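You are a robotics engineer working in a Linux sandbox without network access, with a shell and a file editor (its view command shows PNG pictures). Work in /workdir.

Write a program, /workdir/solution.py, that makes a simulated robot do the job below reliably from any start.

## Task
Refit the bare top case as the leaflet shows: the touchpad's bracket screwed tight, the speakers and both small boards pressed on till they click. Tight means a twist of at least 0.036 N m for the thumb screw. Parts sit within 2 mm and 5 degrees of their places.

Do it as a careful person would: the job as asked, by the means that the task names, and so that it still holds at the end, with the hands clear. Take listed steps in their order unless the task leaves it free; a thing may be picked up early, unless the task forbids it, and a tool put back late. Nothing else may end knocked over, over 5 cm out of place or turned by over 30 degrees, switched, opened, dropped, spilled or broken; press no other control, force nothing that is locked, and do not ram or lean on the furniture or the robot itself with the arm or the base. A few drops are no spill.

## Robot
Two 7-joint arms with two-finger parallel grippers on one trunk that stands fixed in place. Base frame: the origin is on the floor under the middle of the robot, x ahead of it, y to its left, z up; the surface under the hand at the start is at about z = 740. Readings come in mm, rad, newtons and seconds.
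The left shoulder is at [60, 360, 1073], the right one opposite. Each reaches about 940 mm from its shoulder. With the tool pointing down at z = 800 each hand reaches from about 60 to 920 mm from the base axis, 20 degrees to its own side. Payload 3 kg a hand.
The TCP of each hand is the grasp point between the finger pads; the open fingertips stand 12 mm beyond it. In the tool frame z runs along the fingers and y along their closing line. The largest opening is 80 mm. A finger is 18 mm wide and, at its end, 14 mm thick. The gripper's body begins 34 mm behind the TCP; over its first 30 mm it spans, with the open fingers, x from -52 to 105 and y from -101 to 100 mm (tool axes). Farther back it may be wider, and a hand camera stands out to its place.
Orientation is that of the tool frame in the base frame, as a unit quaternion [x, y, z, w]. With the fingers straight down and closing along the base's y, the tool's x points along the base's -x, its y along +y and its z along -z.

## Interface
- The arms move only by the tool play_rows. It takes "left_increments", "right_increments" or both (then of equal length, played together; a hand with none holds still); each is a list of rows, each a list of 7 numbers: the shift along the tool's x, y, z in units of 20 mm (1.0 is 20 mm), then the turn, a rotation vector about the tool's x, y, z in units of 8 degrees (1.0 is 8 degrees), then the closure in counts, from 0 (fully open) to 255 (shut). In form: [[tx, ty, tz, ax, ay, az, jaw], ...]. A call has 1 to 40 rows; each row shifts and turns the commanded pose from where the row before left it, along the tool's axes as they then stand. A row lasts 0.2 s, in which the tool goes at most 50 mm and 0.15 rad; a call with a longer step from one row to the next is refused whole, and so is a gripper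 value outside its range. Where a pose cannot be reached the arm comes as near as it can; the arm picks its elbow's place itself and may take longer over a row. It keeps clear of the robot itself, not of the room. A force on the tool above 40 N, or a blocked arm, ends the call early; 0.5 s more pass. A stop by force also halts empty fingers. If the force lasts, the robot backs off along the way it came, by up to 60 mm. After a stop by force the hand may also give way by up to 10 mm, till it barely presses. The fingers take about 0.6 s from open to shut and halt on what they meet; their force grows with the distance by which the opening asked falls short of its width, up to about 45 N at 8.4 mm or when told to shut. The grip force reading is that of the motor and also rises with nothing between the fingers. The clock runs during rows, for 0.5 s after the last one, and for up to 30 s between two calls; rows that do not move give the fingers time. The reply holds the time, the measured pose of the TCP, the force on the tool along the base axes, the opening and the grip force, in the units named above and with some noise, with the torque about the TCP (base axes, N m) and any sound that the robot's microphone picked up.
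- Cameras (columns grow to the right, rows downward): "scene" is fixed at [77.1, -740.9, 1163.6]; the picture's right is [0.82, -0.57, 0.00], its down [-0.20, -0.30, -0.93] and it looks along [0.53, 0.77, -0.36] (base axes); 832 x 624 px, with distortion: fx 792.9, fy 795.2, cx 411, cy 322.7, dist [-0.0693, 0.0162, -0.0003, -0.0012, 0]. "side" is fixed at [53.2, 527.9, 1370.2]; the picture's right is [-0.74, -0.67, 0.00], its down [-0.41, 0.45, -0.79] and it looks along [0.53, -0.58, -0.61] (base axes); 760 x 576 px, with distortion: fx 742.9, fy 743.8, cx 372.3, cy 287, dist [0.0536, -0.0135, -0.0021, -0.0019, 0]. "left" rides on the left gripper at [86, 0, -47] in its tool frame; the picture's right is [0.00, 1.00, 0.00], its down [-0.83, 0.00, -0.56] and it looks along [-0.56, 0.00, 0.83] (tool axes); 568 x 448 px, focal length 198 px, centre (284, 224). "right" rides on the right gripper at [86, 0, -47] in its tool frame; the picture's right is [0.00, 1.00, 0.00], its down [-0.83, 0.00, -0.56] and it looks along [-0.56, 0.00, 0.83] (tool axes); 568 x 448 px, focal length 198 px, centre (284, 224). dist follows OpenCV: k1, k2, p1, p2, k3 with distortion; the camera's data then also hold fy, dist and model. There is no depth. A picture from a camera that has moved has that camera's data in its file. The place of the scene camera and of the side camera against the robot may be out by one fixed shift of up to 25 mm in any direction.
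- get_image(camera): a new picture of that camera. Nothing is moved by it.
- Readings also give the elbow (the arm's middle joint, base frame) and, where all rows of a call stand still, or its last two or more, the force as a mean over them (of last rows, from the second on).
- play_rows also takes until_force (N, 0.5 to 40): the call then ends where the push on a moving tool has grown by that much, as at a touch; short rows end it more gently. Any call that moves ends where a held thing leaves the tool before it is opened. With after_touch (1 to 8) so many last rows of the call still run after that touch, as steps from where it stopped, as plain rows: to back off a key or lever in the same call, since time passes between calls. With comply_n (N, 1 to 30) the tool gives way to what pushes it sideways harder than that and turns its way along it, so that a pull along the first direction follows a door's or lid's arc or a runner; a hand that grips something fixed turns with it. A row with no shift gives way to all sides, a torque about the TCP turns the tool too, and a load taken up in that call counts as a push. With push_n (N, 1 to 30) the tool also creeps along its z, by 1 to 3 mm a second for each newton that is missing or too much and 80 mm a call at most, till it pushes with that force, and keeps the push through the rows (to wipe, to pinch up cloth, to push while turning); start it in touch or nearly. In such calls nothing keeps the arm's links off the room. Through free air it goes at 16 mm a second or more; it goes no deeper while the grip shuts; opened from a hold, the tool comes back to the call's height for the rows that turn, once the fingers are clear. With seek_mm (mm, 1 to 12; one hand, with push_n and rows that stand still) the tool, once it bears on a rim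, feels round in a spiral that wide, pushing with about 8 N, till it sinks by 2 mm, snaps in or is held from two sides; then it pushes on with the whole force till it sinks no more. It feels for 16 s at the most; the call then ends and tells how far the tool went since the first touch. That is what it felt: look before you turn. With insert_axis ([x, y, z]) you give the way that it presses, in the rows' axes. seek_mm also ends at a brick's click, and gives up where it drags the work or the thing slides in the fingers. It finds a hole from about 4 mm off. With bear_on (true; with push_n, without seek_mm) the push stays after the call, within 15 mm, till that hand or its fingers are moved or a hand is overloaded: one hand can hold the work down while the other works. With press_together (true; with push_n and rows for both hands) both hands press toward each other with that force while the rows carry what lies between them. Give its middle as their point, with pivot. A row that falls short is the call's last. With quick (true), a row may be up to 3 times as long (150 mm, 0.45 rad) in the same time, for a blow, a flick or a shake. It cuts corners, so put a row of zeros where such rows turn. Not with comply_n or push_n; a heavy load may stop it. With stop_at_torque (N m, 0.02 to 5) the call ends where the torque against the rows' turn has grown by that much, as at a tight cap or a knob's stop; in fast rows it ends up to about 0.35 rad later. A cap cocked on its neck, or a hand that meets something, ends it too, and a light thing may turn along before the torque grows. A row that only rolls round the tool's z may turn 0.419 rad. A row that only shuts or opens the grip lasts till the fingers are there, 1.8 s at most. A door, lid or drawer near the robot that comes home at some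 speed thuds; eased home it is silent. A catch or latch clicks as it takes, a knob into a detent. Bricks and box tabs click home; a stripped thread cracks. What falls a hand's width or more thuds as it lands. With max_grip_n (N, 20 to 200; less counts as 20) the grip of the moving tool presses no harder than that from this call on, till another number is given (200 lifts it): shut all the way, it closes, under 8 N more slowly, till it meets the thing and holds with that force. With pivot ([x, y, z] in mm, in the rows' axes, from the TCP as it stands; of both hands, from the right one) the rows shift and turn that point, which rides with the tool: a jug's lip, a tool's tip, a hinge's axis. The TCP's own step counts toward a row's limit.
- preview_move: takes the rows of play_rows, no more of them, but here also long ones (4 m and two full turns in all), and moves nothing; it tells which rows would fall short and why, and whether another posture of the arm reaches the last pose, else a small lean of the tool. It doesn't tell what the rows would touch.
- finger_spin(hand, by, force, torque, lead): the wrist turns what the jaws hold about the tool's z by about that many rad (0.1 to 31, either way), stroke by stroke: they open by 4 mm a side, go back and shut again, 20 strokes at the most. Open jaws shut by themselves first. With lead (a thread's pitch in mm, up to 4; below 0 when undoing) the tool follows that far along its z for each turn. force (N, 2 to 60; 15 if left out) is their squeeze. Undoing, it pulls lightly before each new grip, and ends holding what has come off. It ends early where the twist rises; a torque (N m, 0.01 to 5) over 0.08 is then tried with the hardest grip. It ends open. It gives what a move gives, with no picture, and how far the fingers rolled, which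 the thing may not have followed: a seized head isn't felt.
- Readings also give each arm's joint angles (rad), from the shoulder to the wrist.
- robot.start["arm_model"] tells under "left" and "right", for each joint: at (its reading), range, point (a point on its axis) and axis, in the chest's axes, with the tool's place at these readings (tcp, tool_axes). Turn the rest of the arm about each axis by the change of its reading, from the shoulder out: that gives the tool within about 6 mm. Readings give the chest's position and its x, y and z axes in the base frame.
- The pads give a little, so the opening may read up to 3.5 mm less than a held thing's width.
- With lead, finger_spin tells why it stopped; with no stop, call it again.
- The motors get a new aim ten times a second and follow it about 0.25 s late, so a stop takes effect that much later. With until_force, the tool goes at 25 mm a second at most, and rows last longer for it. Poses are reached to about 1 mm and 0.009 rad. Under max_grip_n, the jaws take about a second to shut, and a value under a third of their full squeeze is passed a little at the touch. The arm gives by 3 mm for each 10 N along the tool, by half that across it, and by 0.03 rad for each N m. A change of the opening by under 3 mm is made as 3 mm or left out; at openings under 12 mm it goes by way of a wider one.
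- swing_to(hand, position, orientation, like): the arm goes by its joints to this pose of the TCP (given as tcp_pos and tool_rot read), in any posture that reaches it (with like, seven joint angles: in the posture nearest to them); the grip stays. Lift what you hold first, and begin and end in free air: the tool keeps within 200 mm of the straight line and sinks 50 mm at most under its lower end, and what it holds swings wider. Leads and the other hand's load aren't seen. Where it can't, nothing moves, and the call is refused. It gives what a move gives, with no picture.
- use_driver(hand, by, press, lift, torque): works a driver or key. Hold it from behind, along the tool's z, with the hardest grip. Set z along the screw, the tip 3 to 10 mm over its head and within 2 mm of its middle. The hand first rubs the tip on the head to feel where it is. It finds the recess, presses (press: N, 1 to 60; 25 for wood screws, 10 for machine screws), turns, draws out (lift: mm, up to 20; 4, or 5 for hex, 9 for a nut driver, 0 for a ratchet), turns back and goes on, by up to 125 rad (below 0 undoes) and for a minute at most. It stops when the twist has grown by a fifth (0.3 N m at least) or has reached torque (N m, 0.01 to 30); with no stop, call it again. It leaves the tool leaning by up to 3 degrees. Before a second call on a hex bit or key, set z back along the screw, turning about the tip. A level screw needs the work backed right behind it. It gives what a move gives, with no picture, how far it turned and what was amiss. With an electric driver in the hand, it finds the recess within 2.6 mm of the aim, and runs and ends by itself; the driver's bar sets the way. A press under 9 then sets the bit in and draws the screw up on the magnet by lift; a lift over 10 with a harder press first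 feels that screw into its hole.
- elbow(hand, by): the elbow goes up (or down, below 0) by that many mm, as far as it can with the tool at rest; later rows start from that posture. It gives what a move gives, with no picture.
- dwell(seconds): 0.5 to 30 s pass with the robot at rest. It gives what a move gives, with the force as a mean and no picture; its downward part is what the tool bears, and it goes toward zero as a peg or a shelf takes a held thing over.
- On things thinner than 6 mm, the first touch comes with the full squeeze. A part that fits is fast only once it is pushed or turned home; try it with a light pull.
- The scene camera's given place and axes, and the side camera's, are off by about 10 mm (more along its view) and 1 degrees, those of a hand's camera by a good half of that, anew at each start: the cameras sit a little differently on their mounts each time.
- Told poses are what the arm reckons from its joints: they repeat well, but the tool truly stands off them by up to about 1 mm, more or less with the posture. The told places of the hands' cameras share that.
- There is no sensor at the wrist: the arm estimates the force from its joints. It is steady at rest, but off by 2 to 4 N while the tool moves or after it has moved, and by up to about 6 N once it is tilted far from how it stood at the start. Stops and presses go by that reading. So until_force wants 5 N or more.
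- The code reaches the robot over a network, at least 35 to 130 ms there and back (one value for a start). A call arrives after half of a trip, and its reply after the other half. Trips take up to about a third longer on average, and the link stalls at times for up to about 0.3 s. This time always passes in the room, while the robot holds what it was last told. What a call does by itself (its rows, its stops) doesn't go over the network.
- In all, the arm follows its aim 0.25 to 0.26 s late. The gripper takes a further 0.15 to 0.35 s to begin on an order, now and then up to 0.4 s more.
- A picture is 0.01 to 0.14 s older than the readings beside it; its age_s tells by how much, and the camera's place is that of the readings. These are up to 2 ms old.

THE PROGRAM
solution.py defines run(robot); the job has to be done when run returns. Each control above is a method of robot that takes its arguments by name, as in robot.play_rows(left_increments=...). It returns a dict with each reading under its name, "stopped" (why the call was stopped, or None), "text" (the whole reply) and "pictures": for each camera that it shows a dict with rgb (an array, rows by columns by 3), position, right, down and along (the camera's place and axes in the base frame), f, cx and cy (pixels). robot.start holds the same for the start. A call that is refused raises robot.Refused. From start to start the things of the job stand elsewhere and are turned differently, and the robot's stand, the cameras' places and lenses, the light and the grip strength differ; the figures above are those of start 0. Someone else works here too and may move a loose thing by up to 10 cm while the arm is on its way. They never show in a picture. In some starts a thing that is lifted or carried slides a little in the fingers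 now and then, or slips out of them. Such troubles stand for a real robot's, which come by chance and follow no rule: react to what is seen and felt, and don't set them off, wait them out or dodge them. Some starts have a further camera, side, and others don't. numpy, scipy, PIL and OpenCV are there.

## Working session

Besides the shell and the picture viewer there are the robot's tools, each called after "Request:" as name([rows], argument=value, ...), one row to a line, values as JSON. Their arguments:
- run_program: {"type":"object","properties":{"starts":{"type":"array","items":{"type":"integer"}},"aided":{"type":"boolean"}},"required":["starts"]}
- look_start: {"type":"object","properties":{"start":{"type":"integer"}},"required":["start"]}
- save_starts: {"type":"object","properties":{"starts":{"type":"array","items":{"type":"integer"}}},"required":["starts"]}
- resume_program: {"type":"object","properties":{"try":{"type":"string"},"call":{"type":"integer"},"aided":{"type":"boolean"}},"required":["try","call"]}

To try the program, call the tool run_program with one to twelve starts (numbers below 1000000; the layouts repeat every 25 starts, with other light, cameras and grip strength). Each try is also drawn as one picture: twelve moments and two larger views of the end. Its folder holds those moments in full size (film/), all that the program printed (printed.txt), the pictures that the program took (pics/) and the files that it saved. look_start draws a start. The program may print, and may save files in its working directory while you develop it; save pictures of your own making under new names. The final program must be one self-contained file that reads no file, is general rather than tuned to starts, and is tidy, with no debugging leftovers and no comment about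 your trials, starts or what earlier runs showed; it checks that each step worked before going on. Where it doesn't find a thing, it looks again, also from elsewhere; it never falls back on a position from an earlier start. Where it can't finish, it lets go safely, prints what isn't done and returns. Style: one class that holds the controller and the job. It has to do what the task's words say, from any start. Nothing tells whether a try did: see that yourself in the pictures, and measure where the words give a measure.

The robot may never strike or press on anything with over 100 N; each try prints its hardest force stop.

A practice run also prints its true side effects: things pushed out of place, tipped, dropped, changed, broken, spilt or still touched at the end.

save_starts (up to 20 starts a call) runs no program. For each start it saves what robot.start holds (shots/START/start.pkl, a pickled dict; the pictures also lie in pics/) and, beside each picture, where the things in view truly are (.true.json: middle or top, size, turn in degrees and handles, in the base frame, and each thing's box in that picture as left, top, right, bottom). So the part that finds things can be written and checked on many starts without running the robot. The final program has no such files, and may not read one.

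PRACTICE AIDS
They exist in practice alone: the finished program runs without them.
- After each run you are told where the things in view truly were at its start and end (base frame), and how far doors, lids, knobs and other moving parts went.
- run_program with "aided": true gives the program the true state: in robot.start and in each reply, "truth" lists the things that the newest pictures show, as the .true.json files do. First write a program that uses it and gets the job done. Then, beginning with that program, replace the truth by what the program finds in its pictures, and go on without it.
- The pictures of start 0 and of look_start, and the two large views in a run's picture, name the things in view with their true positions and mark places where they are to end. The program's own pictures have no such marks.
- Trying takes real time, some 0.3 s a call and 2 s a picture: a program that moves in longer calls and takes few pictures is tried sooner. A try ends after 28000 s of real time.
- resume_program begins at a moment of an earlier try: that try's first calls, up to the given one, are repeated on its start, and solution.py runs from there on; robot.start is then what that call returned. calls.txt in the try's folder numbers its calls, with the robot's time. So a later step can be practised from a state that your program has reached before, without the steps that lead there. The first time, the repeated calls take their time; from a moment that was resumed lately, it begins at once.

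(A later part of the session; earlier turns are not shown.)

```bash
cd /workdir; cat src/b_shapes.py src/c_models.py
```

```text
# ---------------------------------------------------------------- shapes
# A shape is a list of solids and of points on its edges. A solid is (x, y, half length, half
# width, bottom, top, round); an edge point is (place, direction, side it is seen from).

def line(a, b, seen_from=(0, 0, 0), step=2.0):
    a, b = np.array(a, float), np.array(b, float)
    length = np.linalg.norm(b - a)
    count = max(2, round(length / step))
    along = np.arange(1, count + 1)[:, None] / (count + 1)
    return np.hstack([a + along * (b - a), np.tile(np.r_[(b - a) / length, seen_from], (count, 1))])


def outline(x, y, a, b, z, side=0, step=2.0):
    """A rectangle; side 1 keeps the edges that face the eye, side -1 the others."""
    corners = np.array([(x - a, y - b, z), (x + a, y - b, z), (x + a, y + b, z), (x - a, y + b, z)])
    outward = side * np.array([(0, -1, 0), (1, 0, 0), (0, 1, 0), (-1, 0, 0)])
    return np.vstack([line(corners[i], corners[(i + 1) % 4], outward[i], step) for i in range(4)])


def circle(x, y, radius, z, side=0, count=None):
    angle = np.linspace(0, 2 * np.pi, count or max(10, round(4 * radius)), endpoint=False)
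    cos, sin, zero = np.cos(angle), np.sin(angle), 0 * angle
    return np.c_[x + radius * cos, y + radius * sin, z + zero, -sin, cos, zero, side * cos, side * sin, zero]


def mark(*edges):
    return [], np.vstack(edges)


def plate(x, y, a, b, bottom, top, step=2.0):
    """A box so thin that the two edges of a side merge in a picture."""
    edges = [outline(x, y, a, b, top, -1, step), outline(x, y, a, b, (bottom + top) / 2, 1, step)]
    return [(x, y, a, b, bottom, top, 0)], np.vstack(edges)


def block(x, y, a, b, bottom, top, step=2.0):
    edges = [outline(x, y, a, b, top, 0, step), outline(x, y, a, b, bottom, 1, step)]
    edges += [line((x + i * a, y + j * b, bottom), (x + i * a, y + j * b, top)) for i in (-1, 1) for j in (-1, 1)]
    return [(x, y, a, b, bottom, top, 0)], np.vstack(edges)


def flange(x, half, bottom, top):
    edges = [line((x, -half, top), (x, half, top), step=4)]
    edges += [line((x, y, bottom), (x, y, top)) for y in (-half, half)]
    return [(x, 0, 0.5, half, bottom, top, 0)], np.vstack(edges)


def drum(x, y, radius, bottom, top, count=None):
    edges = [circle(x, y, radius, top, 0, count), circle(x, y, radius, bottom, 0, count)]
    return [(x, y, radius, radius, bottom, top, 1)], np.vstack(edges)


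def solid(x, y, a, b, bottom, top, is_round=0):
    return [(x, y, a, b, bottom, top, is_round)], np.zeros((0, 9))


def stadium(radius, straight, z):
    ends = circle(0, 0, radius, z, count=18)
    ends[:, 1] += straight * np.sign(ends[:, 1])
    return np.vstack([ends] + [line((x, -straight, z), (x, straight, z)) for x in (-radius, radius)])


def shape(*pieces, flanks=False):
    return Record(solids=np.array([s for piece in pieces for s in piece[0]], float).reshape(-1, 7),
                  edges=np.vstack([piece[1] for piece in pieces]), flanks=flanks)


def hidden(solids, eye, points):
    """Which points lie behind or inside one of the solids, as seen from the eye."""
    ray = (points - eye)[:, None, :]
    ray = np.where(np.abs(ray) < 1e-6, 1e-6, ray)
    middle = np.c_[solids[:, :2], solids[:, 4:6].mean(1)] - eye
    half = np.c_[solids[:, 2:4], (solids[:, 5] - solids[:, 4]) / 2] - 0.08
    enter = (middle / ray - half / np.abs(ray)).max(2)
    leave = (middle / ray + half / np.abs(ray)).min(2)
    square = (ray[..., :2] ** 2).sum(2)
    nearest = (ray[..., :2] * middle[:, :2]).sum(2) / square
    chord = np.sqrt(np.maximum(nearest ** 2 - ((middle[:, :2] ** 2).sum(1) - half[:, 0] ** 2) / square, 0))
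    is_round = solids[:, 6] > 0
    enter = np.where(is_round, np.maximum(enter, nearest - chord), enter)
    leave = np.where(is_round, np.minimum(leave, nearest + chord), leave)
    return ((enter < leave) & (enter < 1) & (leave > 0)).any(1)


def contour(form, eye):
    """Places and directions of the edge points that an eye sees, in the shape's frame."""
    edges = [form.edges]
    for x, y, radius, _, bottom, top, is_round in form.solids if form.flanks else ():
        distance = math.hypot(eye[0] - x, eye[1] - y)
        if is_round and distance > 2 * radius:
            for sign in (-1, 1):
                angle = math.atan2(eye[1] - y, eye[0] - x) + sign * math.acos(radius / distance)
                at = (x + radius * math.cos(angle), y + radius * math.sin(angle))
                edges.append(line((*at, bottom), (*at, top), step=1))
    edges = np.vstack(edges)
    edges = edges[((eye - edges[:, :3]) * edges[:, 6:]).sum(1) >= 0]
    if len(form.solids):
        edges = edges[~hidden(form.solids, eye, edges[:, :3])]
    return edges[:, :3], edges[:, 3:6]


def clearance(things, points):
    """The least gap between things and each set of points; a gap upward counts double."""
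    least = np.full(points.shape[:-2], 40.0)
    for thing in things:
        local = np.moveaxis(moved(inverse(thing.pose), points), -1, 0)
        low, high = local.reshape(3, -1).min(1), local.reshape(3, -1).max(1)
        for x, y, a, b, bottom, top, is_round in thing.form.solids:
            if max(x - a - high[0], low[0] - x - a, y - b - high[1], low[1] - y - b, 2 * (low[2] - top)) < 40:
                dx, dy = np.abs(local[0] - x), np.abs(local[1] - y)
                beside = np.hypot(dx, dy) - a if is_round else np.maximum(dx - a, dy - b)
                above = np.maximum(2 * (local[2] - top), bottom - 6 - local[2])
                least = np.minimum(least, np.maximum(beside, above).min(-1))
    return least


def surface(things, points):
    """The height of the things' tops at points (x, y)."""
    heights = np.zeros(points.shape[:-1])
    for thing in things:
        local = (points - thing.pose[:2, 3]) @ thing.pose[:2, :2]
        for x, y, a, b, _, top, _ in thing.form.solids:
            inside = (np.abs(local - (x, y)) < (a, b)).all(-1)
            heights = np.maximum(heights, inside * (thing.pose[2, 3] + top))
    return heights


def cloud(xs, ys, zs):
    return np.stack(np.meshgrid(xs, ys, zs), -1).reshape(-1, 3).astype(float)


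def underside(form):
    """Points that cover the bottoms of a shape's solids."""
    return np.vstack([cloud(np.linspace(x - a, x + a, 2 + int(a / 4)), np.linspace(y - b, y + b, 2 + int(b / 4)), [z])
                      for x, y, a, b, z, _, _ in form.solids])


# ---------------------------------------------------------------- the case, the job board and the parts
# The case's frame lies in the middle of its floor, x toward the keyboard. A part's frame lies in the
# middle of its bottom, y along it; a screw's in the middle of its head, z away from the shank.

BOTH = (-1, 1)
BENCH_HEIGHT = 740
BENCH, MAT = -12, -4
WINDOW_X = -50.15
HOLES = [(WINDOW_X + x, y) for y in (54.5, -54.5) for x in (18, -18)]
PINS = [(WINDOW_X, 54.5), (WINDOW_X, -54.5), (46, 78), (46, -78), (-31, 122), (-31, 88), (-31, -84), (-31, -126),
        (-68, 131.7), (-68, 78.3), (-68, -78.3), (-68, -131.7)]

CASE = shape(mark(outline(35.95, 0, 44.03, 131.05, 0.5, step=4), outline(16.48, -1.27, 17.85, 66.9, 0.9, step=3),
                  outline(66.67, 43.25, 6.5, 9.3, 0.9), outline(WINDOW_X, 0, 22.35, 41.4, 0, 1, 3),
                  outline(0, 0, 93.6, 143.6, 3.7, -1, 5), *[circle(*hole, 3.5, 2.7, -1, 16) for hole in HOLES],
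                  *[circle(*hole, 1.25, 2.7, 0, 8) for hole in HOLES]))
GROUND = shape(solid(0, 0, 2000, 2000, -99, BENCH), solid(-37, 0, 167, 390, -99, MAT),
               solid(-83, 0, 10.6, 143.6, -99, 0), solid(32.9, 0, 60.7, 143.6, -99, 0.5),
               *[solid(0, side * 92.5, 93.6, 51.1, -99, 0) for side in BOTH])
FIXTURES = shape(*[solid(side * 91, 0, 3, 144, MAT, 3.7) for side in BOTH],
                 *[solid(0, side * 142.5, 94, 1.5, MAT, 3.7) for side in BOTH],
                 *[solid(i * 88, j * 140, 12, 14, MAT, 3) for i in BOTH for j in BOTH],
                 *[solid(*pin, 1.5, 1.5, 0, 9, 1) for pin in PINS], *[solid(*hole, 3.5, 3.5, 0, 2.7, 1) for hole in HOLES],
                 solid(75, -248, 10, 65, MAT, 8), solid(50, 237, 13, 25, MAT, 4), solid(-45, 250, 17, 36, MAT, 4),
                 solid(-106.7, -225, 14, 9, MAT, 4), solid(-103.3, -325, 14, 9, MAT, 4), solid(120, 330, 14, 43, MAT, 42),
                 solid(0, 750, 400, 300, BENCH, 120), solid(0, -820, 400, 300, BENCH, 60))
LEAFLET = shape(mark(line((0, -210, 0), (0, 210, 0), step=6),
                     *[line((0, side * 210, 0), (135, side * 210, 265), step=6) for side in BOTH]))
LEAFLET_ROOM, UNSEEN_LEAFLET_ROOM = (
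    shape(*[solid(90 + z / 2, 0, 100, half, z, z + 20) for z in range(0, 280, 20)]) for half in (222, 400))

SCREW = shape(drum(0, 0, 4.8, -3.3, 3.3, 28), drum(0, 0, 1.15, -7.7, -3.3, 4), flanks=True)
SCREW_HEAD = shape(drum(0, 0, 4.8, -3.3, 3.3, 28), flanks=True)
THUMB_SCREW = Record(form=SCREW, depth=2)
UPRIGHT, LEANING, LYING, UPSIDE_DOWN = 0, 46, 90, 180
SCREW_HEIGHT = {UPRIGHT: 7.7, LEANING: 5.9, LYING: 4.9, UPSIDE_DOWN: 3.4}
SCREW_STARTED, SCREW_TIGHT = 10.5, 7.5

# Of each part: the height of its main edges; where along it, from which sides, how wide and how far
# above its bottom the fingers take it; and how far it sinks onto its place from the first possible touch.
TOUCHPAD = Record(
    form=shape(plate(0, 0, 26, 46, 4.2, 5.2, 3), plate(0, 0, 18.05, 36.05, 5.2, 6.3, 3),
               block(0, 18, 6.9, 6.9, 6.3, 15), solid(0, 0, 22, 41, 0, 4)),
    plane=5.5, grips=[18], yaws=(0, 90, 180, 270), width=14, tip=8.5, depth=4.5, symmetric=False, clicks=False)
BRACKET = Record(
    form=shape(plate(0, 0, 27, 60.9, 0, 1.1, 4), *[flange(side * 26.3, 30, 1.1, 6.8) for side in BOTH],
               mark(outline(0, 18, 9.9, 9.9, 1.1), outline(0, -18.1, 2.1, 18.1, 1.1, step=3),
                    *[circle(x, y, 1.9 if x else 1.6, 1.1) for x in (-18, 0, 18) for y in (-54.45, 54.45)])),
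    plane=1, grips=[0, -15, 15], yaws=(90, 270), width=54, tip=2.2, depth=8.5, symmetric=False, clicks=False)
SPEAKER = Record(
    form=shape(block(0, 0, 8.15, 21.55, 0, 9.15), *[solid(0, side * 26.8, 5.4, 5.4, 0, 2.6, 1) for side in BOTH],
               mark(stadium(6, 7.15, 9.15), stadium(3.3, 7.15, 9.15),
                    *[circle(0, side * 26.8, radius, 2.65) for side in BOTH for radius in (1.9, 5.4)])),
    plane=9, grips=[0], yaws=(90, 270), width=16.5, tip=4.4, depth=8, symmetric=True, clicks=True)
POWER_BOARD = Record(
    form=shape(plate(0, 0, 9.05, 22, 0.8, 1.2), block(0, 4.45, 6, 6.5, 1.2, 8.8), plate(0, -7.8, 2.7, 2.7, 2.6, 4.2),
               mark(*[circle(0, side * 17.05, 1.9, 1.2) for side in BOTH])),
    plane=2, grips=[4.45], yaws=(90, 270), width=12, tip=3.2, depth=6.5, symmetric=False, clicks=True)
PORT_BOARD = Record(
    form=shape(plate(0, 0, 12, 26, 0.8, 1.2), block(0, -6.7, 6.35, 7.6, 1.2, 8.2), block(0, 10.95, 7, 3, 1.2, 5),
               mark(*[circle(0, side * 21, 1.9, 1.2) for side in BOTH])),
    plane=2, grips=[-6.7], yaws=(90, 270), width=13, tip=3.2, depth=6.5, symmetric=False, clicks=True)
BAR = Record(
    form=shape(plate(0, 0, 7.85, 84.8, 0, 1.3, 4), *[flange(side * 7.4, 59.8, 1.3, 7.4) for side in BOTH],
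               mark(*[circle(0, side * 77.9, 2.1, 1.3, count=16) for side in BOTH])),
    plane=1, grips=[0, -25, 25, -45, 45], yaws=(90, 270), width=16, tip=2.4, depth=8, symmetric=True, clicks=False)

STEPS_BEFORE_SCREWS = [("touchpad", TOUCHPAD, (WINDOW_X, 0, -3.8)), ("bracket", BRACKET, (WINDOW_X, 0, 2.7))]
STEPS_AFTER_SCREWS = [("left speaker", SPEAKER, (-68, 105, 0.2)), ("right speaker", SPEAKER, (-68, -105, 0.2)),
                      ("power button board", POWER_BOARD, (-31.1, 105, 2)), ("port board", PORT_BOARD, (-31.1, -105, 2)),
                      ("support bar", BAR, (45.95, 0, 1))]


# ---------------------------------------------------------------- the hands

SIDE = {"left": 1, "right": -1}
OTHER = {"left": "right", "right": "left"}
DOWN = np.diag([-1.0, 1, -1])
FINGERTIP = 12.3
LEANS = (0, -8, -15, 10, 20, 30, 38)
CAMERA = pose((86, 0, -47), np.array([[0, -0.8269, -0.5623], [1, 0, 0], [0, -0.5623, 0.8269]]))


def pointing(yaw, lean=0):
    """The tool's rotation: straight down, leant about the closing line, and turned about the vertical."""
    return turn(0, 0, yaw) @ turn(0, lean, 0) @ DOWN


def hand_points(closed, opened):
    """Points on the hand, in the tool's frame, while the jaws move between two openings."""
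    inner, outer = closed / 2, opened / 2 + 14
    pad = np.linspace(inner, outer, math.ceil((outer - inner) / 3) + 1)
    finger = np.vstack([cloud(np.linspace(-9, 9, 7), pad, [FINGERTIP]), cloud((-9, 0, 9), (inner, outer), (7, 0)),
                        cloud((-11, 11), [outer + 5], [-8]), cloud((-12, 12), [outer + 16], [-20])])
    body = cloud((-45, 0, 33), np.linspace(-101, 101, 11), (-36, -95))
    camera = np.vstack([cloud([101], (-16, 16), [-36]), cloud([114], (-16, 16), [-62])])
    return np.vstack([finger, finger * (1, -1, 1), body, camera, circle(0, 0, 90, -115, count=12)[:, :3],
                      circle(0, 0, 100, -200, count=12)[:, :3]])


def hand_outlines(opening):
    """Corners of convex pieces that hide the room from the hand's camera."""
    pieces = [cloud((-33, 33), (-102, 102), (-33, -50))]
    for half, profile in ((10, [(-0.7, 13), (15, 13), (-0.7, -10), (19, -10)]), (12, [(16, -2), (4, -8), (20, -36), (43, -33)])):
        pieces += [[(x, side * (opening / 2 + y), z) for x in (-half, half) for y, z in profile] for side in BOTH]
    return pieces


def pads(opening):
    """The edges of the finger pads that the hand's camera sees well."""
    edges = []
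    for side in BOTH:
        a, b, c = side * (opening / 2 + np.array([0, 9, 14]))
        edges += [line((9.1, a, 9.7), (9.1, c, 9.7), step=0.5), line((9.1, b, -5), (9.1, b, 9.7), step=0.7),
                  line((9.1, c, -3), (9.1, c, 9.7), step=0.7), line((-9.4, a, -5), (-9.4, b, -5), step=0.5)]
    return shape(mark(*edges))
```

```bash
cd /workdir; cat src/d_vision.py src/e_grips.py
```

```text
# ---------------------------------------------------------------- vision
# A view holds a picture, its lens, the camera's pose and the pixels that the hand leaves free.

def view_of(picture, position, opening, mount):
    """The view of a hand camera's picture, taken with the TCP at a position."""
    left, _, right = np.linalg.svd(np.c_[picture["right"], picture["down"], picture["along"]])
    rotation = left @ right
    view = Record(image=np.asarray(picture["rgb"], np.float32), focal=picture["f"], opening=opening,
                  centre=np.array([picture["cx"], picture["cy"]]) - 0.5,
                  told=pose(position + rotation @ CAMERA[:3, :3].T @ CAMERA[:3, 3], rotation))
    return mounted(view, mount)


def mounted(view, mount):
    """Give a view the pose of a camera that is off its drawn place by mount."""
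    free = np.ones(view.image.shape[:2], np.uint8)
    for corners in hand_outlines(view.opening):
        pixels = project(view, moved(inverse(CAMERA @ mount), corners))
        cv2.fillConvexPoly(free, cv2.convexHull(pixels.round().astype(np.int32)), 0)
    view.camera, view.free = view.told @ mount, free > 0
    return view


def project(view, points):
    """Pixels of points given in the camera's frame."""
    return view.centre + view.focal * points[..., :2] / np.maximum(points[..., 2:], 1)


def sample(image, pixels):
    flat = pixels.astype(np.float32).reshape(pixels.shape[0], -1, 2)
    values = cv2.remap(image, flat, None, cv2.INTER_LINEAR, borderMode=cv2.BORDER_REPLICATE)
    return values.reshape(pixels.shape[:-1] + image.shape[2:])


def in_sight(view, pixels):
    """Which pixels lie in the picture and show nothing of the hand."""
    inside = ((pixels > 5) & (pixels < np.array(view.free.shape[::-1]) - 6)).all(-1)
    index = np.where(inside[..., None], pixels, 0).round().astype(int)
    return inside & view.free[index[..., 1], index[..., 0]]


def visible(view, form, to_camera, blockers=()):
    """Edge points of a shape that a view shows: places, pixels and normals in the picture."""
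    points, directions = contour(form, inverse(to_camera)[:3, 3])
    seen = moved(to_camera, points)
    pixels = project(view, seen)
    along = project(view, moved(to_camera, points + 0.1 * directions)) - pixels
    length = np.linalg.norm(along, axis=1)
    keep = in_sight(view, pixels) & (seen[:, 2] > 25) & (length > 0.02 * view.focal / np.abs(seen[:, 2]))
    for thing in blockers:
        to_thing = inverse(thing.pose) @ view.camera
        keep[keep] = ~hidden(thing.form.solids, to_thing[:3, 3], moved(to_thing, seen[keep]))
    along = along[keep] / length[keep, None]
    return points[keep], pixels[keep], along[:, ::-1] * (1, -1)


def trace(view, pixels, normals, reach):
    """The most likely edge along each normal: its offset in pixels and its contrast."""
    step = max(0.25, reach / 10)
    steps = np.arange(-reach - 4 * step, reach + 4.01 * step, step)
    across = pixels[:, None] + steps[:, None] * normals[:, None]
    along = (normals[:, ::-1] * (1, -1))[:, None]
    profile = sum(sample(view.image, across + k * along) for k in (-0.8, 0, 0.8)) / 3
    slope = np.linalg.norm(profile[:, 4:] - profile[:, :-4], axis=2) / math.sqrt(3)
    slope = cv2.GaussianBlur(slope, (5, 1), 1.2)
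    middle, steps = slope[:, 2:-2], steps[4:-4]
    peak = (middle >= slope[:, 1:-3]) & (middle >= slope[:, 3:-1])
    merit = peak * middle ** (0.5 if reach <= 2 else 1) * np.exp(-0.7 * (steps / reach) ** 2)
    best, row = merit.argmax(1), np.arange(len(slope))
    before, at, after = slope[row, best], slope[row, best + 2], slope[row, best + 4]
    refinement = np.clip((before - after) / np.minimum(before - 2 * at + after, -1e-3), -1, 1)
    return steps[best] + step * refinement, at * (merit[row, best] > 0)


def adjust(sightings, to_cameras, start, spread, reaches, blockers=()):
    """Fit parameters so that the edges of shapes meet those in the views.

    sightings are pairs of a shape and a view; to_cameras turns the parameters into the pose of each
    shape in its camera, and spread is how far each parameter may be from zero. Gives the parameters
    and the share of the edges that the pictures bear out.
    """
    values, support, count = np.array(start, float), 0.0, 0
    for reach in reaches:
        matches, trusts, support, count = [], [], 0.0, 0
        for index, ((form, view), to_camera) in enumerate(zip(sightings, to_cameras(values))):
            points, pixels, normals = visible(view, form, to_camera, blockers)
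            if len(points):
                offset, contrast = trace(view, pixels, normals, reach)
                matches.append((index, view, points, normals, (pixels * normals).sum(1) + offset))
                trusts.append(np.clip((contrast - 2) / 5, 0, 1))
                support += (trusts[-1] * np.exp(-(offset / 0.9) ** 2)).sum()
                count += len(points)
        if count < 12:
            return values, 0.0

        def errors(trial):
            poses = to_cameras(trial)
            return np.concatenate([(project(view, moved(poses[i], points)) * normals).sum(1) - found
                                   for i, view, points, normals, found in matches])

        trust, error = np.concatenate(trusts) / max(1, reach / 2) ** 2, errors(values)
        slopes = np.stack([(errors(values + step) - error) / 0.01 for step in 0.01 * np.eye(len(values))], 1)
        change, stiffness = np.zeros(len(values)), 1 / np.square(spread)
        for width in (reach / 2, reach / 3, reach / 4, reach / 4):
            weight = trust / (1 + ((error + slopes @ change) / width) ** 2)
            change = -np.linalg.solve(slopes.T @ (slopes * weight[:, None]) + np.diag(stiffness),
                                      slopes.T @ (weight * error) + stiffness * values)
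        values += change
    return values, support / count


def fit(form, guess, views, spread, reaches=(5, 3, 2, 1.5, 1.5), blockers=()):
    """The pose near a guess at which a shape fits the views, and how well it does."""
    cameras = [inverse(view.camera) @ guess for view in views]

    def to_cameras(values):
        change = nudge(values)
        return [camera @ change for camera in cameras]

    values, support = adjust([(form, view) for view in views], to_cameras, np.zeros(6), spread, reaches, blockers)
    return guess @ nudge(values), support


def grid(area, step):
    """Points (x, y) that cover an area (x from, x to, y from, y to)."""
    xs, ys = np.arange(area[0], area[1], step), np.arange(area[2], area[3], step)
    return np.stack(np.meshgrid(xs, ys, indexing="ij"), -1).astype(float)


def plan_view(view, points, height):
    """A view laid out on a grid at some height: colours, and where the view shows them."""
    seen = moved(inverse(view.camera), np.dstack([points, np.broadcast_to(height, points.shape[:2])]))
    pixels = project(view, seen)
    return sample(view.image, pixels), in_sight(view, pixels) & (seen[..., 2] > 25)


def edge_field(views, points, height):
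    """Edges of the views' plan as complex numbers whose angle is twice the edge's direction."""
    total, weights = 0, 1e-3
    for view in views:
        colours, shown = plan_view(view, points, height)
        dx, dy = (cv2.Sobel(colours, -1, *order, scale=1 / 8) for order in ((0, 1), (1, 0)))
        doubled = ((dx + 1j * dy) ** 2).mean(2)
        offset = np.linalg.norm(points - view.camera[:2, 3], axis=2)
        above = view.camera[2, 3] - height
        weight = shown * (100 * above / (offset ** 2 + above ** 2)) ** 2
        total = total + weight * doubled / (np.abs(doubled) + 30)
        weights = weights + weight
    return total / weights


def search(form, heights, views, area, yaws, step, count):
    """The best level poses of a shape in an area; heights are (of its frame, of its main edges)."""
    base, plane = heights
    points, directions = contour(form, np.array([0, 0, 1e4]))
    keep = (np.abs(points[:, 2] - plane) < 3.1) & (np.abs(directions[:, 2]) < 0.5)
    places = (points[keep, 0] + 1j * points[keep, 1]) / step
    doubled = -(directions[keep, 0] + 1j * directions[keep, 1]) ** 2
    margin = math.ceil(np.abs(places).max()) + 2
    points = grid(np.array(area) + margin * step * np.array([-1, 1, -1, 1]), step)
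    size = [fft.next_fast_len(n) for n in points.shape[:2]]
    blur = np.exp(-12 * (fft.fftfreq(size[0])[:, None] ** 2 + fft.fftfreq(size[1]) ** 2))
    spectrum = (fft.fft2(edge_field(views, points, base + plane), size) * blur).astype(np.complex64)
    points = points[margin:-margin, margin:-margin]
    best, best_yaw = np.zeros(points.shape[:2], np.float32), np.zeros(points.shape[:2])
    groups = [group for group in (doubled.real > 0, doubled.real <= 0) if group.any()]
    for yaw in yaws:
        spin, score = np.exp(1j * math.radians(yaw)), 1
        for group in groups:
            template, turned = np.zeros(size, np.complex64), places[group] * spin
            np.add.at(template, (turned.real.round().astype(int), turned.imag.round().astype(int)), doubled[group] * spin ** 2)
            match = fft.ifft2(spectrum * fft.fft2(template).conj()).real[margin:, margin:] / group.sum()
            score = score * np.maximum(match[:best.shape[0], :best.shape[1]], 0) ** (0.25 + group.mean() / 2)
        best_yaw[score > best] = yaw
        best = np.maximum(best, score)
    return [level(*points[i, j], base, best_yaw[i, j]) for i, j in peaks(best, round(6 / step), count)]


def peaks(score, radius, count):
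    """Indices of the highest local maxima of a map."""
    score = score.astype(np.float32)
    tops = np.argwhere((score >= cv2.dilate(score, np.ones((2 * radius + 1,) * 2))) & (score > 0))
    return tops[np.argsort(-score[tops[:, 0], tops[:, 1]])[:count]]


def calibrate(views, case):
    """Find a camera's mount from its views of the case, taken from far to near with open jaws."""
    values, spread = np.zeros(12), np.array([8, 8, 8, 1, 1, 1, 20, 20, 1.5, 0.05, 0.05, 2])
    seen = []

    def to_cameras(trial):
        cases = [inverse(view.told @ nudge(trial[:6])) @ case @ nudge(trial[6:]) for view in views]
        return cases + [inverse(CAMERA @ nudge(trial[:6]))] * len(views)

    def misfit(trial):
        gaps = [six_of(inverse(found) @ expected) * (1, 1, 1, 2, 2, 2) * support ** 2
                for (found, support), expected in zip(seen, to_cameras(trial))]
        return np.concatenate(gaps + [trial / spread])

    for view in views:
        mounted(view, nudge(values[:6]))
        guesses = [case @ nudge(values[6:])]
        for lift in (0,) if seen else (-8, 0, 8):
            yaws = heading(guesses[0]) + np.arange(-2, 3)
            guesses += search(CASE, (guesses[0][2, 3] + lift, 0.5), [view], around(guesses[0], 30), yaws, 2, 1)
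        found, support = best_of(fit(CASE, guess, [view], (5, 5, 5, 1, 1, 1), (5, 4, 3, 2, 1.5)) for guess in guesses)
        seen.append((inverse(view.camera) @ found, support))
        values = least_squares(misfit, values, loss="soft_l1").x
    sightings = [(CASE, mounted(view, nudge(values[:6]))) for view in views]
    values, _ = adjust(sightings, to_cameras, values, spread, (3, 2))
    sightings += [(pads(view.opening), Record(**{**vars(view), "free": np.ones_like(view.free)})) for view in views]
    values, support = adjust(sightings, to_cameras, values, spread, (4, 3, 2, 1.5, 1.5))
    return nudge(values[:6]), case @ nudge(values[6:]), support


def best_of(fits):
    return max(fits, key=lambda found: found[1], default=(None, 0))


def nearest_views(views, position, count=3):
    """The views that show a point best."""
    def distance(view):
        seen = moved(inverse(view.camera), position)
        return np.linalg.norm(seen) + 1000 * (seen[2] < 25 or not in_sight(view, project(view, seen)))
    return sorted(views, key=distance)[:count]


def fit_part(kind, guess, views, blockers=()):
    """Fit a part either way round; it may lie aslant."""
    views = nearest_views(views, guess[:3, 3])
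    fits = [fit(kind.form, guess @ level(0, 0, 0, yaw), views, (3, 3, 3, 4, 4, 4), (6, 4, 3, 2, 1.5, 1.5), blockers)
            for yaw in ((0,) if kind.symmetric else (0, 180))]
    return best_of(fits)


def find_part(kind, views, area, floor, others):
    """The pose and support of what looks most like a part in an area and is none of some other things."""
    yaws = np.arange(0, 180 if kind.symmetric else 360, 230 / kind.form.edges[:, 1].max())
    fits = []
    for lift in (-3, 0.5, 4, 8):
        guesses = search(kind.form, (floor + lift, kind.plane), views, area, yaws, 1.5, 40)
        guesses = [guess for guess in guesses if all(apart(guess, other.pose) > 16 for other in others if other.form is not SCREW)]
        fits += [fit_part(kind, guess, views) for guess in guesses[:8]]
    return best_of(fits)


def dark_spots(views, points):
    """How much each point looks like the middle of a dark thing of a screw head's size."""
    total, weights = 0, 0.2
    for view in views:
        light = np.log(cv2.GaussianBlur(view.image.max(2), (0, 0), 0.7) + 12)
        seen = moved(inverse(view.camera), points).astype(np.float32)
        distance = np.linalg.norm(seen, axis=-1, keepdims=True)
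        across = np.cross(seen, np.float32([0, 1, 0]))
        across /= np.linalg.norm(across, axis=-1, keepdims=True)
        upward = np.cross(seen / distance, across)
        core, ring = (np.stack([project(view, seen + radius * (math.cos(angle) * across + math.sin(angle) * upward))
                                for angle in np.arange(count) * 2 * np.pi / count], -2) for radius, count in ((2.5, 5), (9, 10)))
        darkness = np.sort(sample(light, ring))[..., 1:4].mean(-1) - sample(light, core).mean(-1)
        weight = in_sight(view, core).all(-1) * (seen[..., 2] > 25) * np.minimum(220 / distance[..., 0], 1.3) ** 2
        total, weights = total + weight * np.clip(darkness, -0.2, 0.8), weights + weight
    return total / weights


def edge_picture(view):
    """A view's edges as vectors of up to unit length whose angle is twice that of the edge's normal."""
    dx, dy = (cv2.Sobel(view.image, -1, *order, scale=1 / 8) for order in ((1, 0), (0, 1)))
    doubled = ((dx + 1j * dy) ** 2).mean(2)
    doubled /= np.abs(doubled) + 12 * np.sqrt(np.abs(doubled)) + 1e-6
    return np.dstack([doubled.real, doubled.imag]).astype(np.float32)


def fit_screw(views, position, floors):
    """The pose of a screw that rests on one of the floors near a position, and how well it fits."""
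    shifts, edges = cloud(np.arange(-6, 6.1, 0.6), np.arange(-6, 6.1, 0.6), (-0.4, 0.4)), list(map(edge_picture, views))

    def best_shift(guess):
        total, count = np.zeros(len(shifts)), 1
        for view, edge in zip(views, edges):
            to_camera = inverse(view.camera)
            _, pixels, normals = visible(view, SCREW, to_camera @ guess)
            if len(pixels):
                slide = project(view, moved(to_camera, guess[:3, 3] + shifts)) - project(view, moved(to_camera, guess[:3, 3]))
                doubled = np.c_[normals[:, 0] ** 2 - normals[:, 1] ** 2, 2 * normals.prod(1)]
                total, count = total + (sample(edge, pixels + slide[:, None]) * doubled).sum((1, 2)), count + len(pixels)
        return shifted(guess, shifts[total.argmax()]), total.max() / count

    fits = []
    for ground in np.unique(surface(floors, position[:2] + shifts[:, :2]).round()):
        for angle, height in SCREW_HEIGHT.items():
            guess, score = best_of(best_shift(level(*position[:2], ground + height, yaw) @ tipped(angle))
                                   for yaw in (range(0, 360, 12) if angle % 180 else [0]))
            found, support = fit(SCREW, guess, views, screw_spread(guess), [1.5] * 3)
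            rests = abs(surface(floors, found[:2, 3]) - ground) < 1.5
            fits.append((found, score + support / 2 - 0.15 * (not rests)))
    return best_of(fits)


def screw_spread(screw):
    """How far a screw may be off its pose: it turns only about the vertical."""
    return np.r_[1, 1, 1, 0.1 + 3 * np.abs(screw[2, :3]) * (1, 1, 0)]


def posture(screw):
    return min(SCREW_HEIGHT, key=lambda angle: abs(angle - tilt(screw)))


# ---------------------------------------------------------------- grips
# A grip is the tool's pose in a thing's frame, once that frame is spun about its z as symmetry allows.

def grip(tool, width, opening, spin=0, cost=0.0, entry=0):
    """entry is how far back along its x the tool comes down before it slides to the grip."""
    return Record(tool=tool, width=width, opening=opening, spin=level(0, 0, 0, spin), cost=cost, entry=entry)


def part_grips(kind):
    grips = []
    for spin, along, yaw, lean in product((0, 180) if kind.symmetric else [0], kind.grips, kind.yaws, LEANS):
        rotation = pointing(yaw, lean)
        middle = rotation @ (-np.clip(lean / 4, -4, 6), 0, FINGERTIP)
        corner = rotation @ (-9 * np.sign(lean), 0, FINGERTIP)
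        tool = pose((-middle[0], along - middle[1], kind.tip - corner[2]), rotation)
        grips.append(grip(tool, kind.width, kind.width + 8, spin, abs(along - kind.grips[0]) / 20))
    return grips


def screw_tool(angle, yaw, lean, aside, reach):
    """The tool at a tipped screw: its head lies aside along the tool's x, and the fingertips reach past it."""
    rotation = turn(0, -angle, 0) @ pointing(yaw, lean)
    return pose(-rotation @ (aside, 0, FINGERTIP - reach), rotation)


def driving_grips():
    return [grip(screw_tool(UPRIGHT, 0, 0, 0, 1.7), 9.6, 14, spin) for spin in range(0, 360, 15)]


def head_grips(angle, squarely=False):
    """Grips on a screw's head; squarely is across the plane in which it is tipped."""
    turns = [(0, yaw) if angle % 180 else (yaw, 0) for yaw in range(0, 360, 180 if squarely else 15)]
    grips, most = [], 3.5 if angle % 180 else 2
    for (spin, yaw), lean, aside in product(turns, LEANS, (0, -3, 3, -5, 5)):
        corner = (9 + aside * np.sign(lean)) * math.sin(math.radians(abs(lean)))
        reach = min(most, (SCREW_HEIGHT[angle] - 1.3 - corner) / math.cos(math.radians(lean)))
        if reach > most - 1.1:
            cost = abs(aside) / 3 + 2 * abs(math.sin(math.radians(2 * yaw))) + most - reach
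            grips.append(grip(screw_tool(angle, yaw, lean, aside, reach), 10, 16, spin, cost))
    return grips


def shank_grips(angle):
    if angle == LYING:
        return [grip(screw_tool(LYING, 0, 0, -12.3, 3.6), 2.3, 8, entry=1.8)]
    return [grip(screw_tool(UPSIDE_DOWN, 180, 0, 0, -3.8), 2.3, 12, spin) for spin in range(0, 360, 15)]
```

```bash
cd /workdir; sed -n 1,370p src/f_class.py
```

```text
# ---------------------------------------------------------------- the controller and the job

WIDE, HOVER = 80, 25
ATTEMPTS = 12
QUICK_STROKES = 18
# Places of the left hand for looking the job board over, from far to near: x, y, z, yaw, lean.
LOOKOUTS = [(-40, 290, 150, 0, 15), (25, 250, 125, -70, 0), (-60, 20, 130, 0, 15), (-50, 0, 75, 0, 0), (-50, 0, 75, -120, 0)]


class Refit:
    """Drives both arms through the leaflet's steps. A mishap raises RuntimeError, and the step begins anew."""

    def __init__(self, robot):
        self.robot, self.reading = robot, robot.start
        self.shoulder = {hand: np.add(robot.start["chest position"], robot.start["arm_model"][hand]["point"][0])
                         for hand in SIDE}
        self.aim = {hand: self.told(hand) for hand in SIDE}
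        self.opening = dict.fromkeys(SIDE, WIDE)
        self.mount = {}
        self.case = self.leaflet = self.held = None
        self.things, self.spots = [], []
        self.surveys = self.clicks = 0

    # ------------------------------------------------------------ the job

    def run(self):
        before, after = ([(name, partial(self.install, kind, level(*seat))) for name, kind, seat in parts]
                         for parts in (STEPS_BEFORE_SCREWS, STEPS_AFTER_SCREWS))
        screws = [(f"thumb screw {number}", partial(self.fasten, level(*hole, SCREW_STARTED)))
                  for number, hole in enumerate(HOLES, 1)]
        steps = [("finding the case", self.get_ready)] + before + screws + after
        while steps and self.persist(*steps[0]):
            steps.pop(0)
        self.persist("clearing the hands", self.retire)
        print("Not done: " + ", ".join(name for name, _ in steps) if steps else "The top case is refitted.")

    def persist(self, name, step):
        """Try a step until it says that it is done."""
        for _ in range(ATTEMPTS):
            try:
                self.let_go()
                if step():
                    return True
            except (RuntimeError, self.robot.Refused) as mishap:
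                print(f"{name}: {mishap}")
        return False

    def get_ready(self):
        self.find_case()
        self.survey()
        self.find_screws()
        return True

    def retire(self):
        for hand in SIDE if self.case is not None else ():
            self.cross(hand, self.parking(hand))
        return True

    def install(self, kind, seat):
        """Put a part on its seat, and press it on if it is one that clicks."""
        part = self.part_for(kind, seat)
        self.make_room(part, seat)
        grips = part_grips(kind)
        plan = self.plan(part, grips, [(self.case @ seat, 0)])
        self.examine(part, plan and plan.hand)
        if kind.clicks or not self.sits(part, seat):
            plan = self.plan(part, grips, [(self.case @ seat, 0)])
            if not plan:
                self.set_aside(part)
                return False
            self.pick(part, plan)
            self.press_home(seat)
            self.release()
            self.examine(part, plan.hand)
        part.done = self.sits(part, seat)
        if not part.done:
            raise RuntimeError("it does not sit in its place")
        return True

    def press_home(self, seat):
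        hand, kind, clicks = self.held.hand, self.held.kind, self.clicks
        travel = 3.5 if kind.clicks else 1.8
        self.line_up(seat)
        self.feel(hand, (0, 0, -kind.depth - 6))
        if self.height_over(seat) > travel:
            self.push(hand, 10)
        if self.height_over(seat) > travel:
            self.push(hand, 10, seek_mm=2.5)
        if self.height_over(seat) > travel:
            raise RuntimeError("it does not go down onto its seat")
        for force in (16, 26, 35):
            if kind.clicks and self.clicks == clicks:
                self.feel(hand, (0, 0, -16), force, speed=1.2)
        if kind.clicks and self.clicks == clicks and self.height_over(seat) > 0.8:
            raise RuntimeError("it does not click")

    def sits(self, part, seat):
        error = inverse(self.case @ seat) @ part.pose
        turned = wrapped(heading(error), 180 if part.kind.symmetric else 360)
        return np.linalg.norm(error[:3, 3]) < 1.7 and abs(turned) < 3 and tilt(error) < 4

    def fasten(self, hole):
        """Start a screw in a hole and turn it tight."""
        screw = self.screw_for(hole)
        if not screw.started:
            self.make_room(screw, hole)
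            self.examine(screw)
            plan = posture(screw.pose) == UPRIGHT and self.plan(screw, driving_grips(), [(self.case @ hole, 0)])
            if not plan:
                self.set_aside(screw)
                return False
            self.pick(screw, plan)
            self.line_up(hole)
            self.feel(plan.hand, (0, 0, -8), speed=1.5)
            self.run_down()
        tight = self.tighten(screw)
        height = self.head_height(screw.hand, hole)
        screw.started = height < SCREW_STARTED - 1
        screw.done = tight and height < SCREW_TIGHT + 1
        if not screw.done:
            raise RuntimeError("it is not tight yet" if screw.started else "its thread has not taken")
        screw.pose = raised(self.case @ hole, SCREW_TIGHT - SCREW_STARTED)
        return True

    def run_down(self):
        """Turn the held screw most of its way in, by quarter turns that keep the fingers off the pins."""
        screw, hand = self.held, self.held.hand
        axis, self.held = self.aim[hand], None
        screw.pose, screw.axis = self.told(hand) @ inverse(screw.grip.tool), axis
        self.play(hand, [(axis @ level(0, 0, 0, angle), 0) for angle in (22.5, 45)])
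        for stroke in range(QUICK_STROKES):
            back = [(axis @ level(0, 0, stroke / 8, angle), 14.5) for angle in np.linspace(45, -45, 5)]
            forth = [(axis @ level(0, 0, (stroke + step / 4) / 8, 22.5 * step - 45), 0) for step in range(5)]
            self.play(hand, back + forth)
            if not self.holds(hand, screw.grip):
                raise RuntimeError("the screw has left its hole")
        screw.started = True

    def tighten(self, screw):
        """Turn a started screw on until it takes the twist; tells whether it did."""
        hand, start = screw.hand, screw.axis @ level(0, 0, 2.4, -43)
        if np.linalg.norm(self.aim[hand][:3, 3] - start[:3, 3]) > 5:
            self.opening[hand] = 15
            self.travel(hand, raised(start, HOVER))
        self.jaws(hand, 15)
        for _ in range(8):
            self.move(hand, start, speed=8)
            self.note(self.robot.finger_spin(hand=hand, by=1.5, force=15, torque=0.055, lead=0.5))
            self.aim[hand], self.opening[hand] = self.told(hand), max(15, self.width(hand))
            tight = "rose to the torque" in self.reading["text"]
            if tight or "hold nothing" in self.reading["text"]:
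                break
        self.withdraw(hand)
        return tight

    # ------------------------------------------------------------ making room

    def make_room(self, newcomer, seat):
        """Set aside what lies on a seat or where the fingers will be."""
        room = Record(pose=self.case @ seat, form=newcomer.form)
        for thing in self.loose():
            for _ in range(4):
                footprint = moved(thing.pose, underside(thing.form)) * (1, 1, 0) + (0, 0, room.pose[2, 3])
                if thing is not newcomer and clearance([room], footprint) < 23:
                    self.examine(thing)
                    self.set_aside(thing)

    def set_aside(self, thing):
        """Bring a thing to the free strip that both hands reach; a screw is stood upright on the way if it can be."""
        if thing.form is not SCREW:
            ways = [(part_grips(thing.kind), UPRIGHT)]
        else:
            angle = posture(thing.pose)
            ways = [(head_grips(angle), angle)]
            if angle == LEANING:
                ways.insert(0, (head_grips(angle, squarely=True), UPRIGHT))
            elif angle != UPRIGHT and (plan := self.plan(thing, shank_grips(angle))):
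                self.pick(thing, plan)
                self.hand_over()
                return self.put_down()
        for grips, angle in ways:
            if plan := self.plan(thing, grips, self.free_places(thing, angle)):
                self.pick(thing, plan)
                return self.set_down(plan.target)
        if thing.form is not SCREW:
            raise RuntimeError("no grip reaches the part")
        self.sweep(thing)

    def hand_over(self):
        """Pass a screw that is held by its shank to the other hand, which takes it by its head."""
        screw, giver = self.held, self.held.hand
        taker, grasp = OTHER[giver], driving_grips()[0]
        x, _, z = moved(self.case, (-150, 0, 105))
        self.travel(giver, level(x, 0, z, 90 * SIDE[taker]) @ tipped(LYING) @ screw.grip.tool)
        meeting = self.told(giver) @ inverse(screw.grip.tool) @ grasp.tool
        self.opening[taker] = 24
        self.cross(taker, meeting @ level(0, 0, -60))
        self.settle(taker, meeting @ level(0, 0, -10))
        self.feel(taker, 10 * meeting[:3, 2])
        self.jaws(taker, 0)
        if self.holds(taker, grasp):
            screw.hand, screw.grip, screw.angle = taker, grasp, UPRIGHT
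        empty = OTHER[screw.hand]
        self.jaws(empty, 20)
        self.move(empty, shifted(self.aim[empty], (0, 60 * SIDE[empty], 0)), speed=15)

    def sweep(self, screw):
        """Push a screw that the fingers cannot get round out of its corner."""
        obstacles, options = self.obstacles(screw), []
        for hand, direction, height, side in product(SIDE, range(0, 360, 15), (0, 1.2, 2.4), BOTH):
            start = pose(screw.pose[:3, 3] + (0, 0, FINGERTIP + height), pointing(direction + 90 * side))
            shift = turn(0, 0, direction) @ (16, 0, 0)
            room = clearance(obstacles, screw.pose[:3, 3] + np.outer((0.4, 0.7, 1), shift)[:, None] + (0, 0, 2) - (0, 0, 3))
            effort = self.effort(hand, [start, shifted(start, shift)], (15, 15), obstacles).sum()
            options.append((effort + height - room.sum() / 3, hand, start, shift))
        cost, hand, start, shift = min(options, key=lambda option: option[0])
        if cost == np.inf:
            raise RuntimeError("the fingers cannot get at the screw")
        self.opening[hand] = 15
        self.travel(hand, raised(start, HOVER))
        self.come_down(hand, start)
        self.feel(hand, shift, 8)
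        screw.pose = shifted(screw.pose, shift * 0.85)
        self.withdraw(hand)

    def free_places(self, thing, angle):
        """Poses, each with a cost, at which a thing tipped by an angle can rest on the strip before the case."""
        height = MAT + (SCREW_HEIGHT[angle] if thing.form is SCREW else 0)
        places = [level(x, y, height, yaw) @ tipped(angle)
                  for x, y, yaw in product((-175, -150), range(-180, 181, 30), range(-180, 180, 30))]
        points = carried(places, underside(thing.form))
        gaps = clearance(self.obstacles(thing)[1:], moved(self.case, points * (1, 1, 0) + (0, 0, MAT)))
        options = []
        for place, gap, nearest in zip(places, gaps, points[..., 0].min(1)):
            if gap > 8 and nearest > -198:
                turned = 0 if thing.form is SCREW else abs(heading(place)) / 30
                options.append((self.case @ place, (40 - gap) / 5 + abs((self.case @ place)[1, 3]) / 100 + turned))
        return sorted(options, key=lambda option: option[1])[:72]

    # ------------------------------------------------------------ finding things

    def find_case(self):
        for place in ((420, 200, 1000), (480, 280, 1040), None):
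            fits = [fit(CASE, guess, [view], (20, 20, 10, 1.5, 1.5, 5), (6, 4, 3, 2, 1.5))
                    for view in map(self.look, SIDE)
                    for guess in search(CASE, (BENCH_HEIGHT - BENCH, 0.5), [view], (350, 950, -400, 400), range(0, 360, 4), 4, 3)]
            found, support = best_of(fits)
            if support > 0.5:
                self.case = level(*found[:2, 3], BENCH_HEIGHT - BENCH, heading(found))
                return
            for hand in SIDE if place else ():
                self.move(hand, pose(np.multiply(place, (1, SIDE[hand], 1)), pointing(0)))
        raise RuntimeError("the case is not in sight")

    def survey(self):
        """Look the job board over with both hands, each time from other places, and note what lies where."""
        ahead, inward, lower, swing = [(0, 0, 0, 0), (50, -50, 30, -30), (-70, 60, 40, 20)][self.surveys % 3]
        self.surveys += 1
        views = []
        for hand, side in SIDE.items():
            own, self.opening[hand] = [], WIDE
            for x, y, z, yaw, lean in LOOKOUTS:
                place = pose((x + ahead, side * (y - inward * (y > 100)), max(z - lower, 65)), pointing(side * (yaw + swing), lean))
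                self.travel(hand, self.within_reach(hand, self.case @ place))
                own.append(self.look(hand))
            if hand not in self.mount:
                mount, case, support = calibrate(own, self.case)
                if support < 0.6:
                    raise RuntimeError(f"the {hand} camera does not show the case clearly")
                self.mount[hand], self.case = mount, case
            views += [mounted(view, self.mount[hand]) for view in own]
        self.find_leaflet(views)
        self.things = [thing for thing in self.things if thing.done or thing.form is SCREW]
        area = np.repeat(self.case[:2, 3], 2) + (-250, 220, -430, 430)
        for kind in (BRACKET, TOUCHPAD, SPEAKER, SPEAKER, PORT_BOARD, BAR, POWER_BOARD):
            if sum(thing.kind is kind for thing in self.things) < 1 + (kind is SPEAKER):
                found, support = find_part(kind, views, area, self.case[2, 3], self.things)
                if support > 0.5:
                    self.add(kind, found)
        self.spots = self.screw_spots(views, area, 10)

    def find_leaflet(self, views):
        area = np.repeat(self.case[:2, 3], 2) + (145, 280, -200, 200)
        found, support = best_of(fit(LEAFLET, guess, views, (9, 9, 1, 0.1, 0.1, 3), (8, 6, 4, 2, 1.5))
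                                 for guess in search(LEAFLET, (self.case[2, 3] + BENCH, 0), views, area, range(-20, 21), 3, 8))
        if support > 0.55:
            self.leaflet = Record(pose=found, form=LEAFLET_ROOM)

    def screw_spots(self, views, area, count, searched=None):
        """Places in an area that may hold a screw and are not taken by a known thing, the likeliest first."""
        points = grid(area, 1.5)
        points = np.dstack([points, surface(self.floors(), points) + 6])
        darkness = dark_spots(views, points)
        known = [thing for thing in self.obstacles(searched)[1:] if not any(thing is floor for floor in self.floors())]
        spots = [(points[i, j], darkness[i, j]) for i, j in peaks(darkness, 5, 80)
                 if clearance(known, points[None, i, j] - (0, 0, 5)) > 2.5][:2 * count]
        rated = [(spot, dark + fit_screw(nearest_views(views, spot), spot, self.floors())[1]) for spot, dark in spots]
        return [spot for spot, _ in sorted(rated, key=lambda item: -item[1])[:count]]

    def find_screws(self):
        """Look closely at the likely spots until all screws are known."""
        while self.spots and sum(thing.form is SCREW for thing in self.things) < len(HOLES):
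            spot = pose(self.spots.pop(0))
            if all(apart(spot, thing.pose) > 9 for thing in self.things):
                with suppress(RuntimeError):
                    self.examine(self.add(THUMB_SCREW, spot))

    def add(self, kind, place):
        self.things.append(Record(kind=kind, form=kind.form, pose=place, hand=None, views=[], done=False, started=False))
        return self.things[-1]

    def loose(self, kind=None):
        return [thing for thing in self.things if not thing.done and (kind is None or thing.kind is kind)]

    def part_for(self, kind, seat):
        """A loose part of a kind; of two, the one that lies farther to the seat's side."""
        if not self.loose(kind):
            self.survey()
        if not self.loose(kind):
            raise RuntimeError("the part is not in sight")
        return max(self.loose(kind), key=lambda part: part.pose[1, 3] * seat[1, 3])

    def screw_for(self, hole):
        """The loose screw that is nearest to a hole."""
        self.find_screws()
        if not self.loose(THUMB_SCREW):
            self.survey()
            self.find_screws()
        if not self.loose(THUMB_SCREW):
            raise RuntimeError("no screw is in sight")
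        return min(self.loose(THUMB_SCREW), key=lambda screw: apart(screw.pose, self.case @ hole))

    def examine(self, thing, hand=None):
        """Measure a thing from close by. Follow it if it has been moved, and forget it if it is gone."""
        for _ in range(3):
            expected = thing.pose
            thing.hand, thing.views = self.close_views(hand, expected[:3, 3], 3 if thing.form is SCREW else 2)
            thing.pose, hand = self.recognise(thing), None
            if thing.pose is None:
                break
            if apart(thing.pose, expected) < 20:
                return
        self.things = [other for other in self.things if other is not thing]
        raise RuntimeError("it is not where it was seen")

    def recognise(self, thing):
        """The pose of a thing in its views, at or near where it was; None if they do not show it."""
        others, area = [other for other in self.things if other is not thing], around(thing.pose, 130)
        if thing.form is SCREW:
            found, score = fit_screw(thing.views, thing.pose[:3, 3], self.floors())
            if score < 0.7:
                spots = self.screw_spots(thing.views, area, 2, thing)
                found, score = best_of([(found, score)] + [fit_screw(thing.views, spot, self.floors()) for spot in spots])
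            return found if score > 0.58 and all(apart(found, other.pose) > 7 for other in others) else None
        found, support = fit_part(thing.kind, thing.pose, thing.views, others)
        if support < 0.7:
            found, support = best_of([(found, support), find_part(thing.kind, thing.views, area, self.case[2, 3], others)])
        return found if support > 0.55 else None

    def close_views(self, hand, point, count):
        """The hand that has looked at a point from several sides, and its views."""
        tools = [pose(point + (0, 0, height) - back * pointing(yaw)[:, 0], pointing(yaw))
                 for yaw, back, height in product(range(0, 360, 20), (45, 0, -45, -90, -130), (40, 65, 100))]
        rays = np.array([(tool @ CAMERA)[:3, 3] - point for tool in tools])
        distances = np.linalg.norm(rays, axis=1)
        costs = {each: self.effort(each, tools, (WIDE, WIDE), self.obstacles(), 20) + distances / 20 for each in SIDE}
        hand = hand or min(SIDE, key=lambda each: costs[each].min() + 0.5 * self.is_parked(each))
        costs, views, self.opening[hand] = costs[hand], [], WIDE
        if costs.min() == np.inf:
            raise RuntimeError("it lies out of reach")
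```

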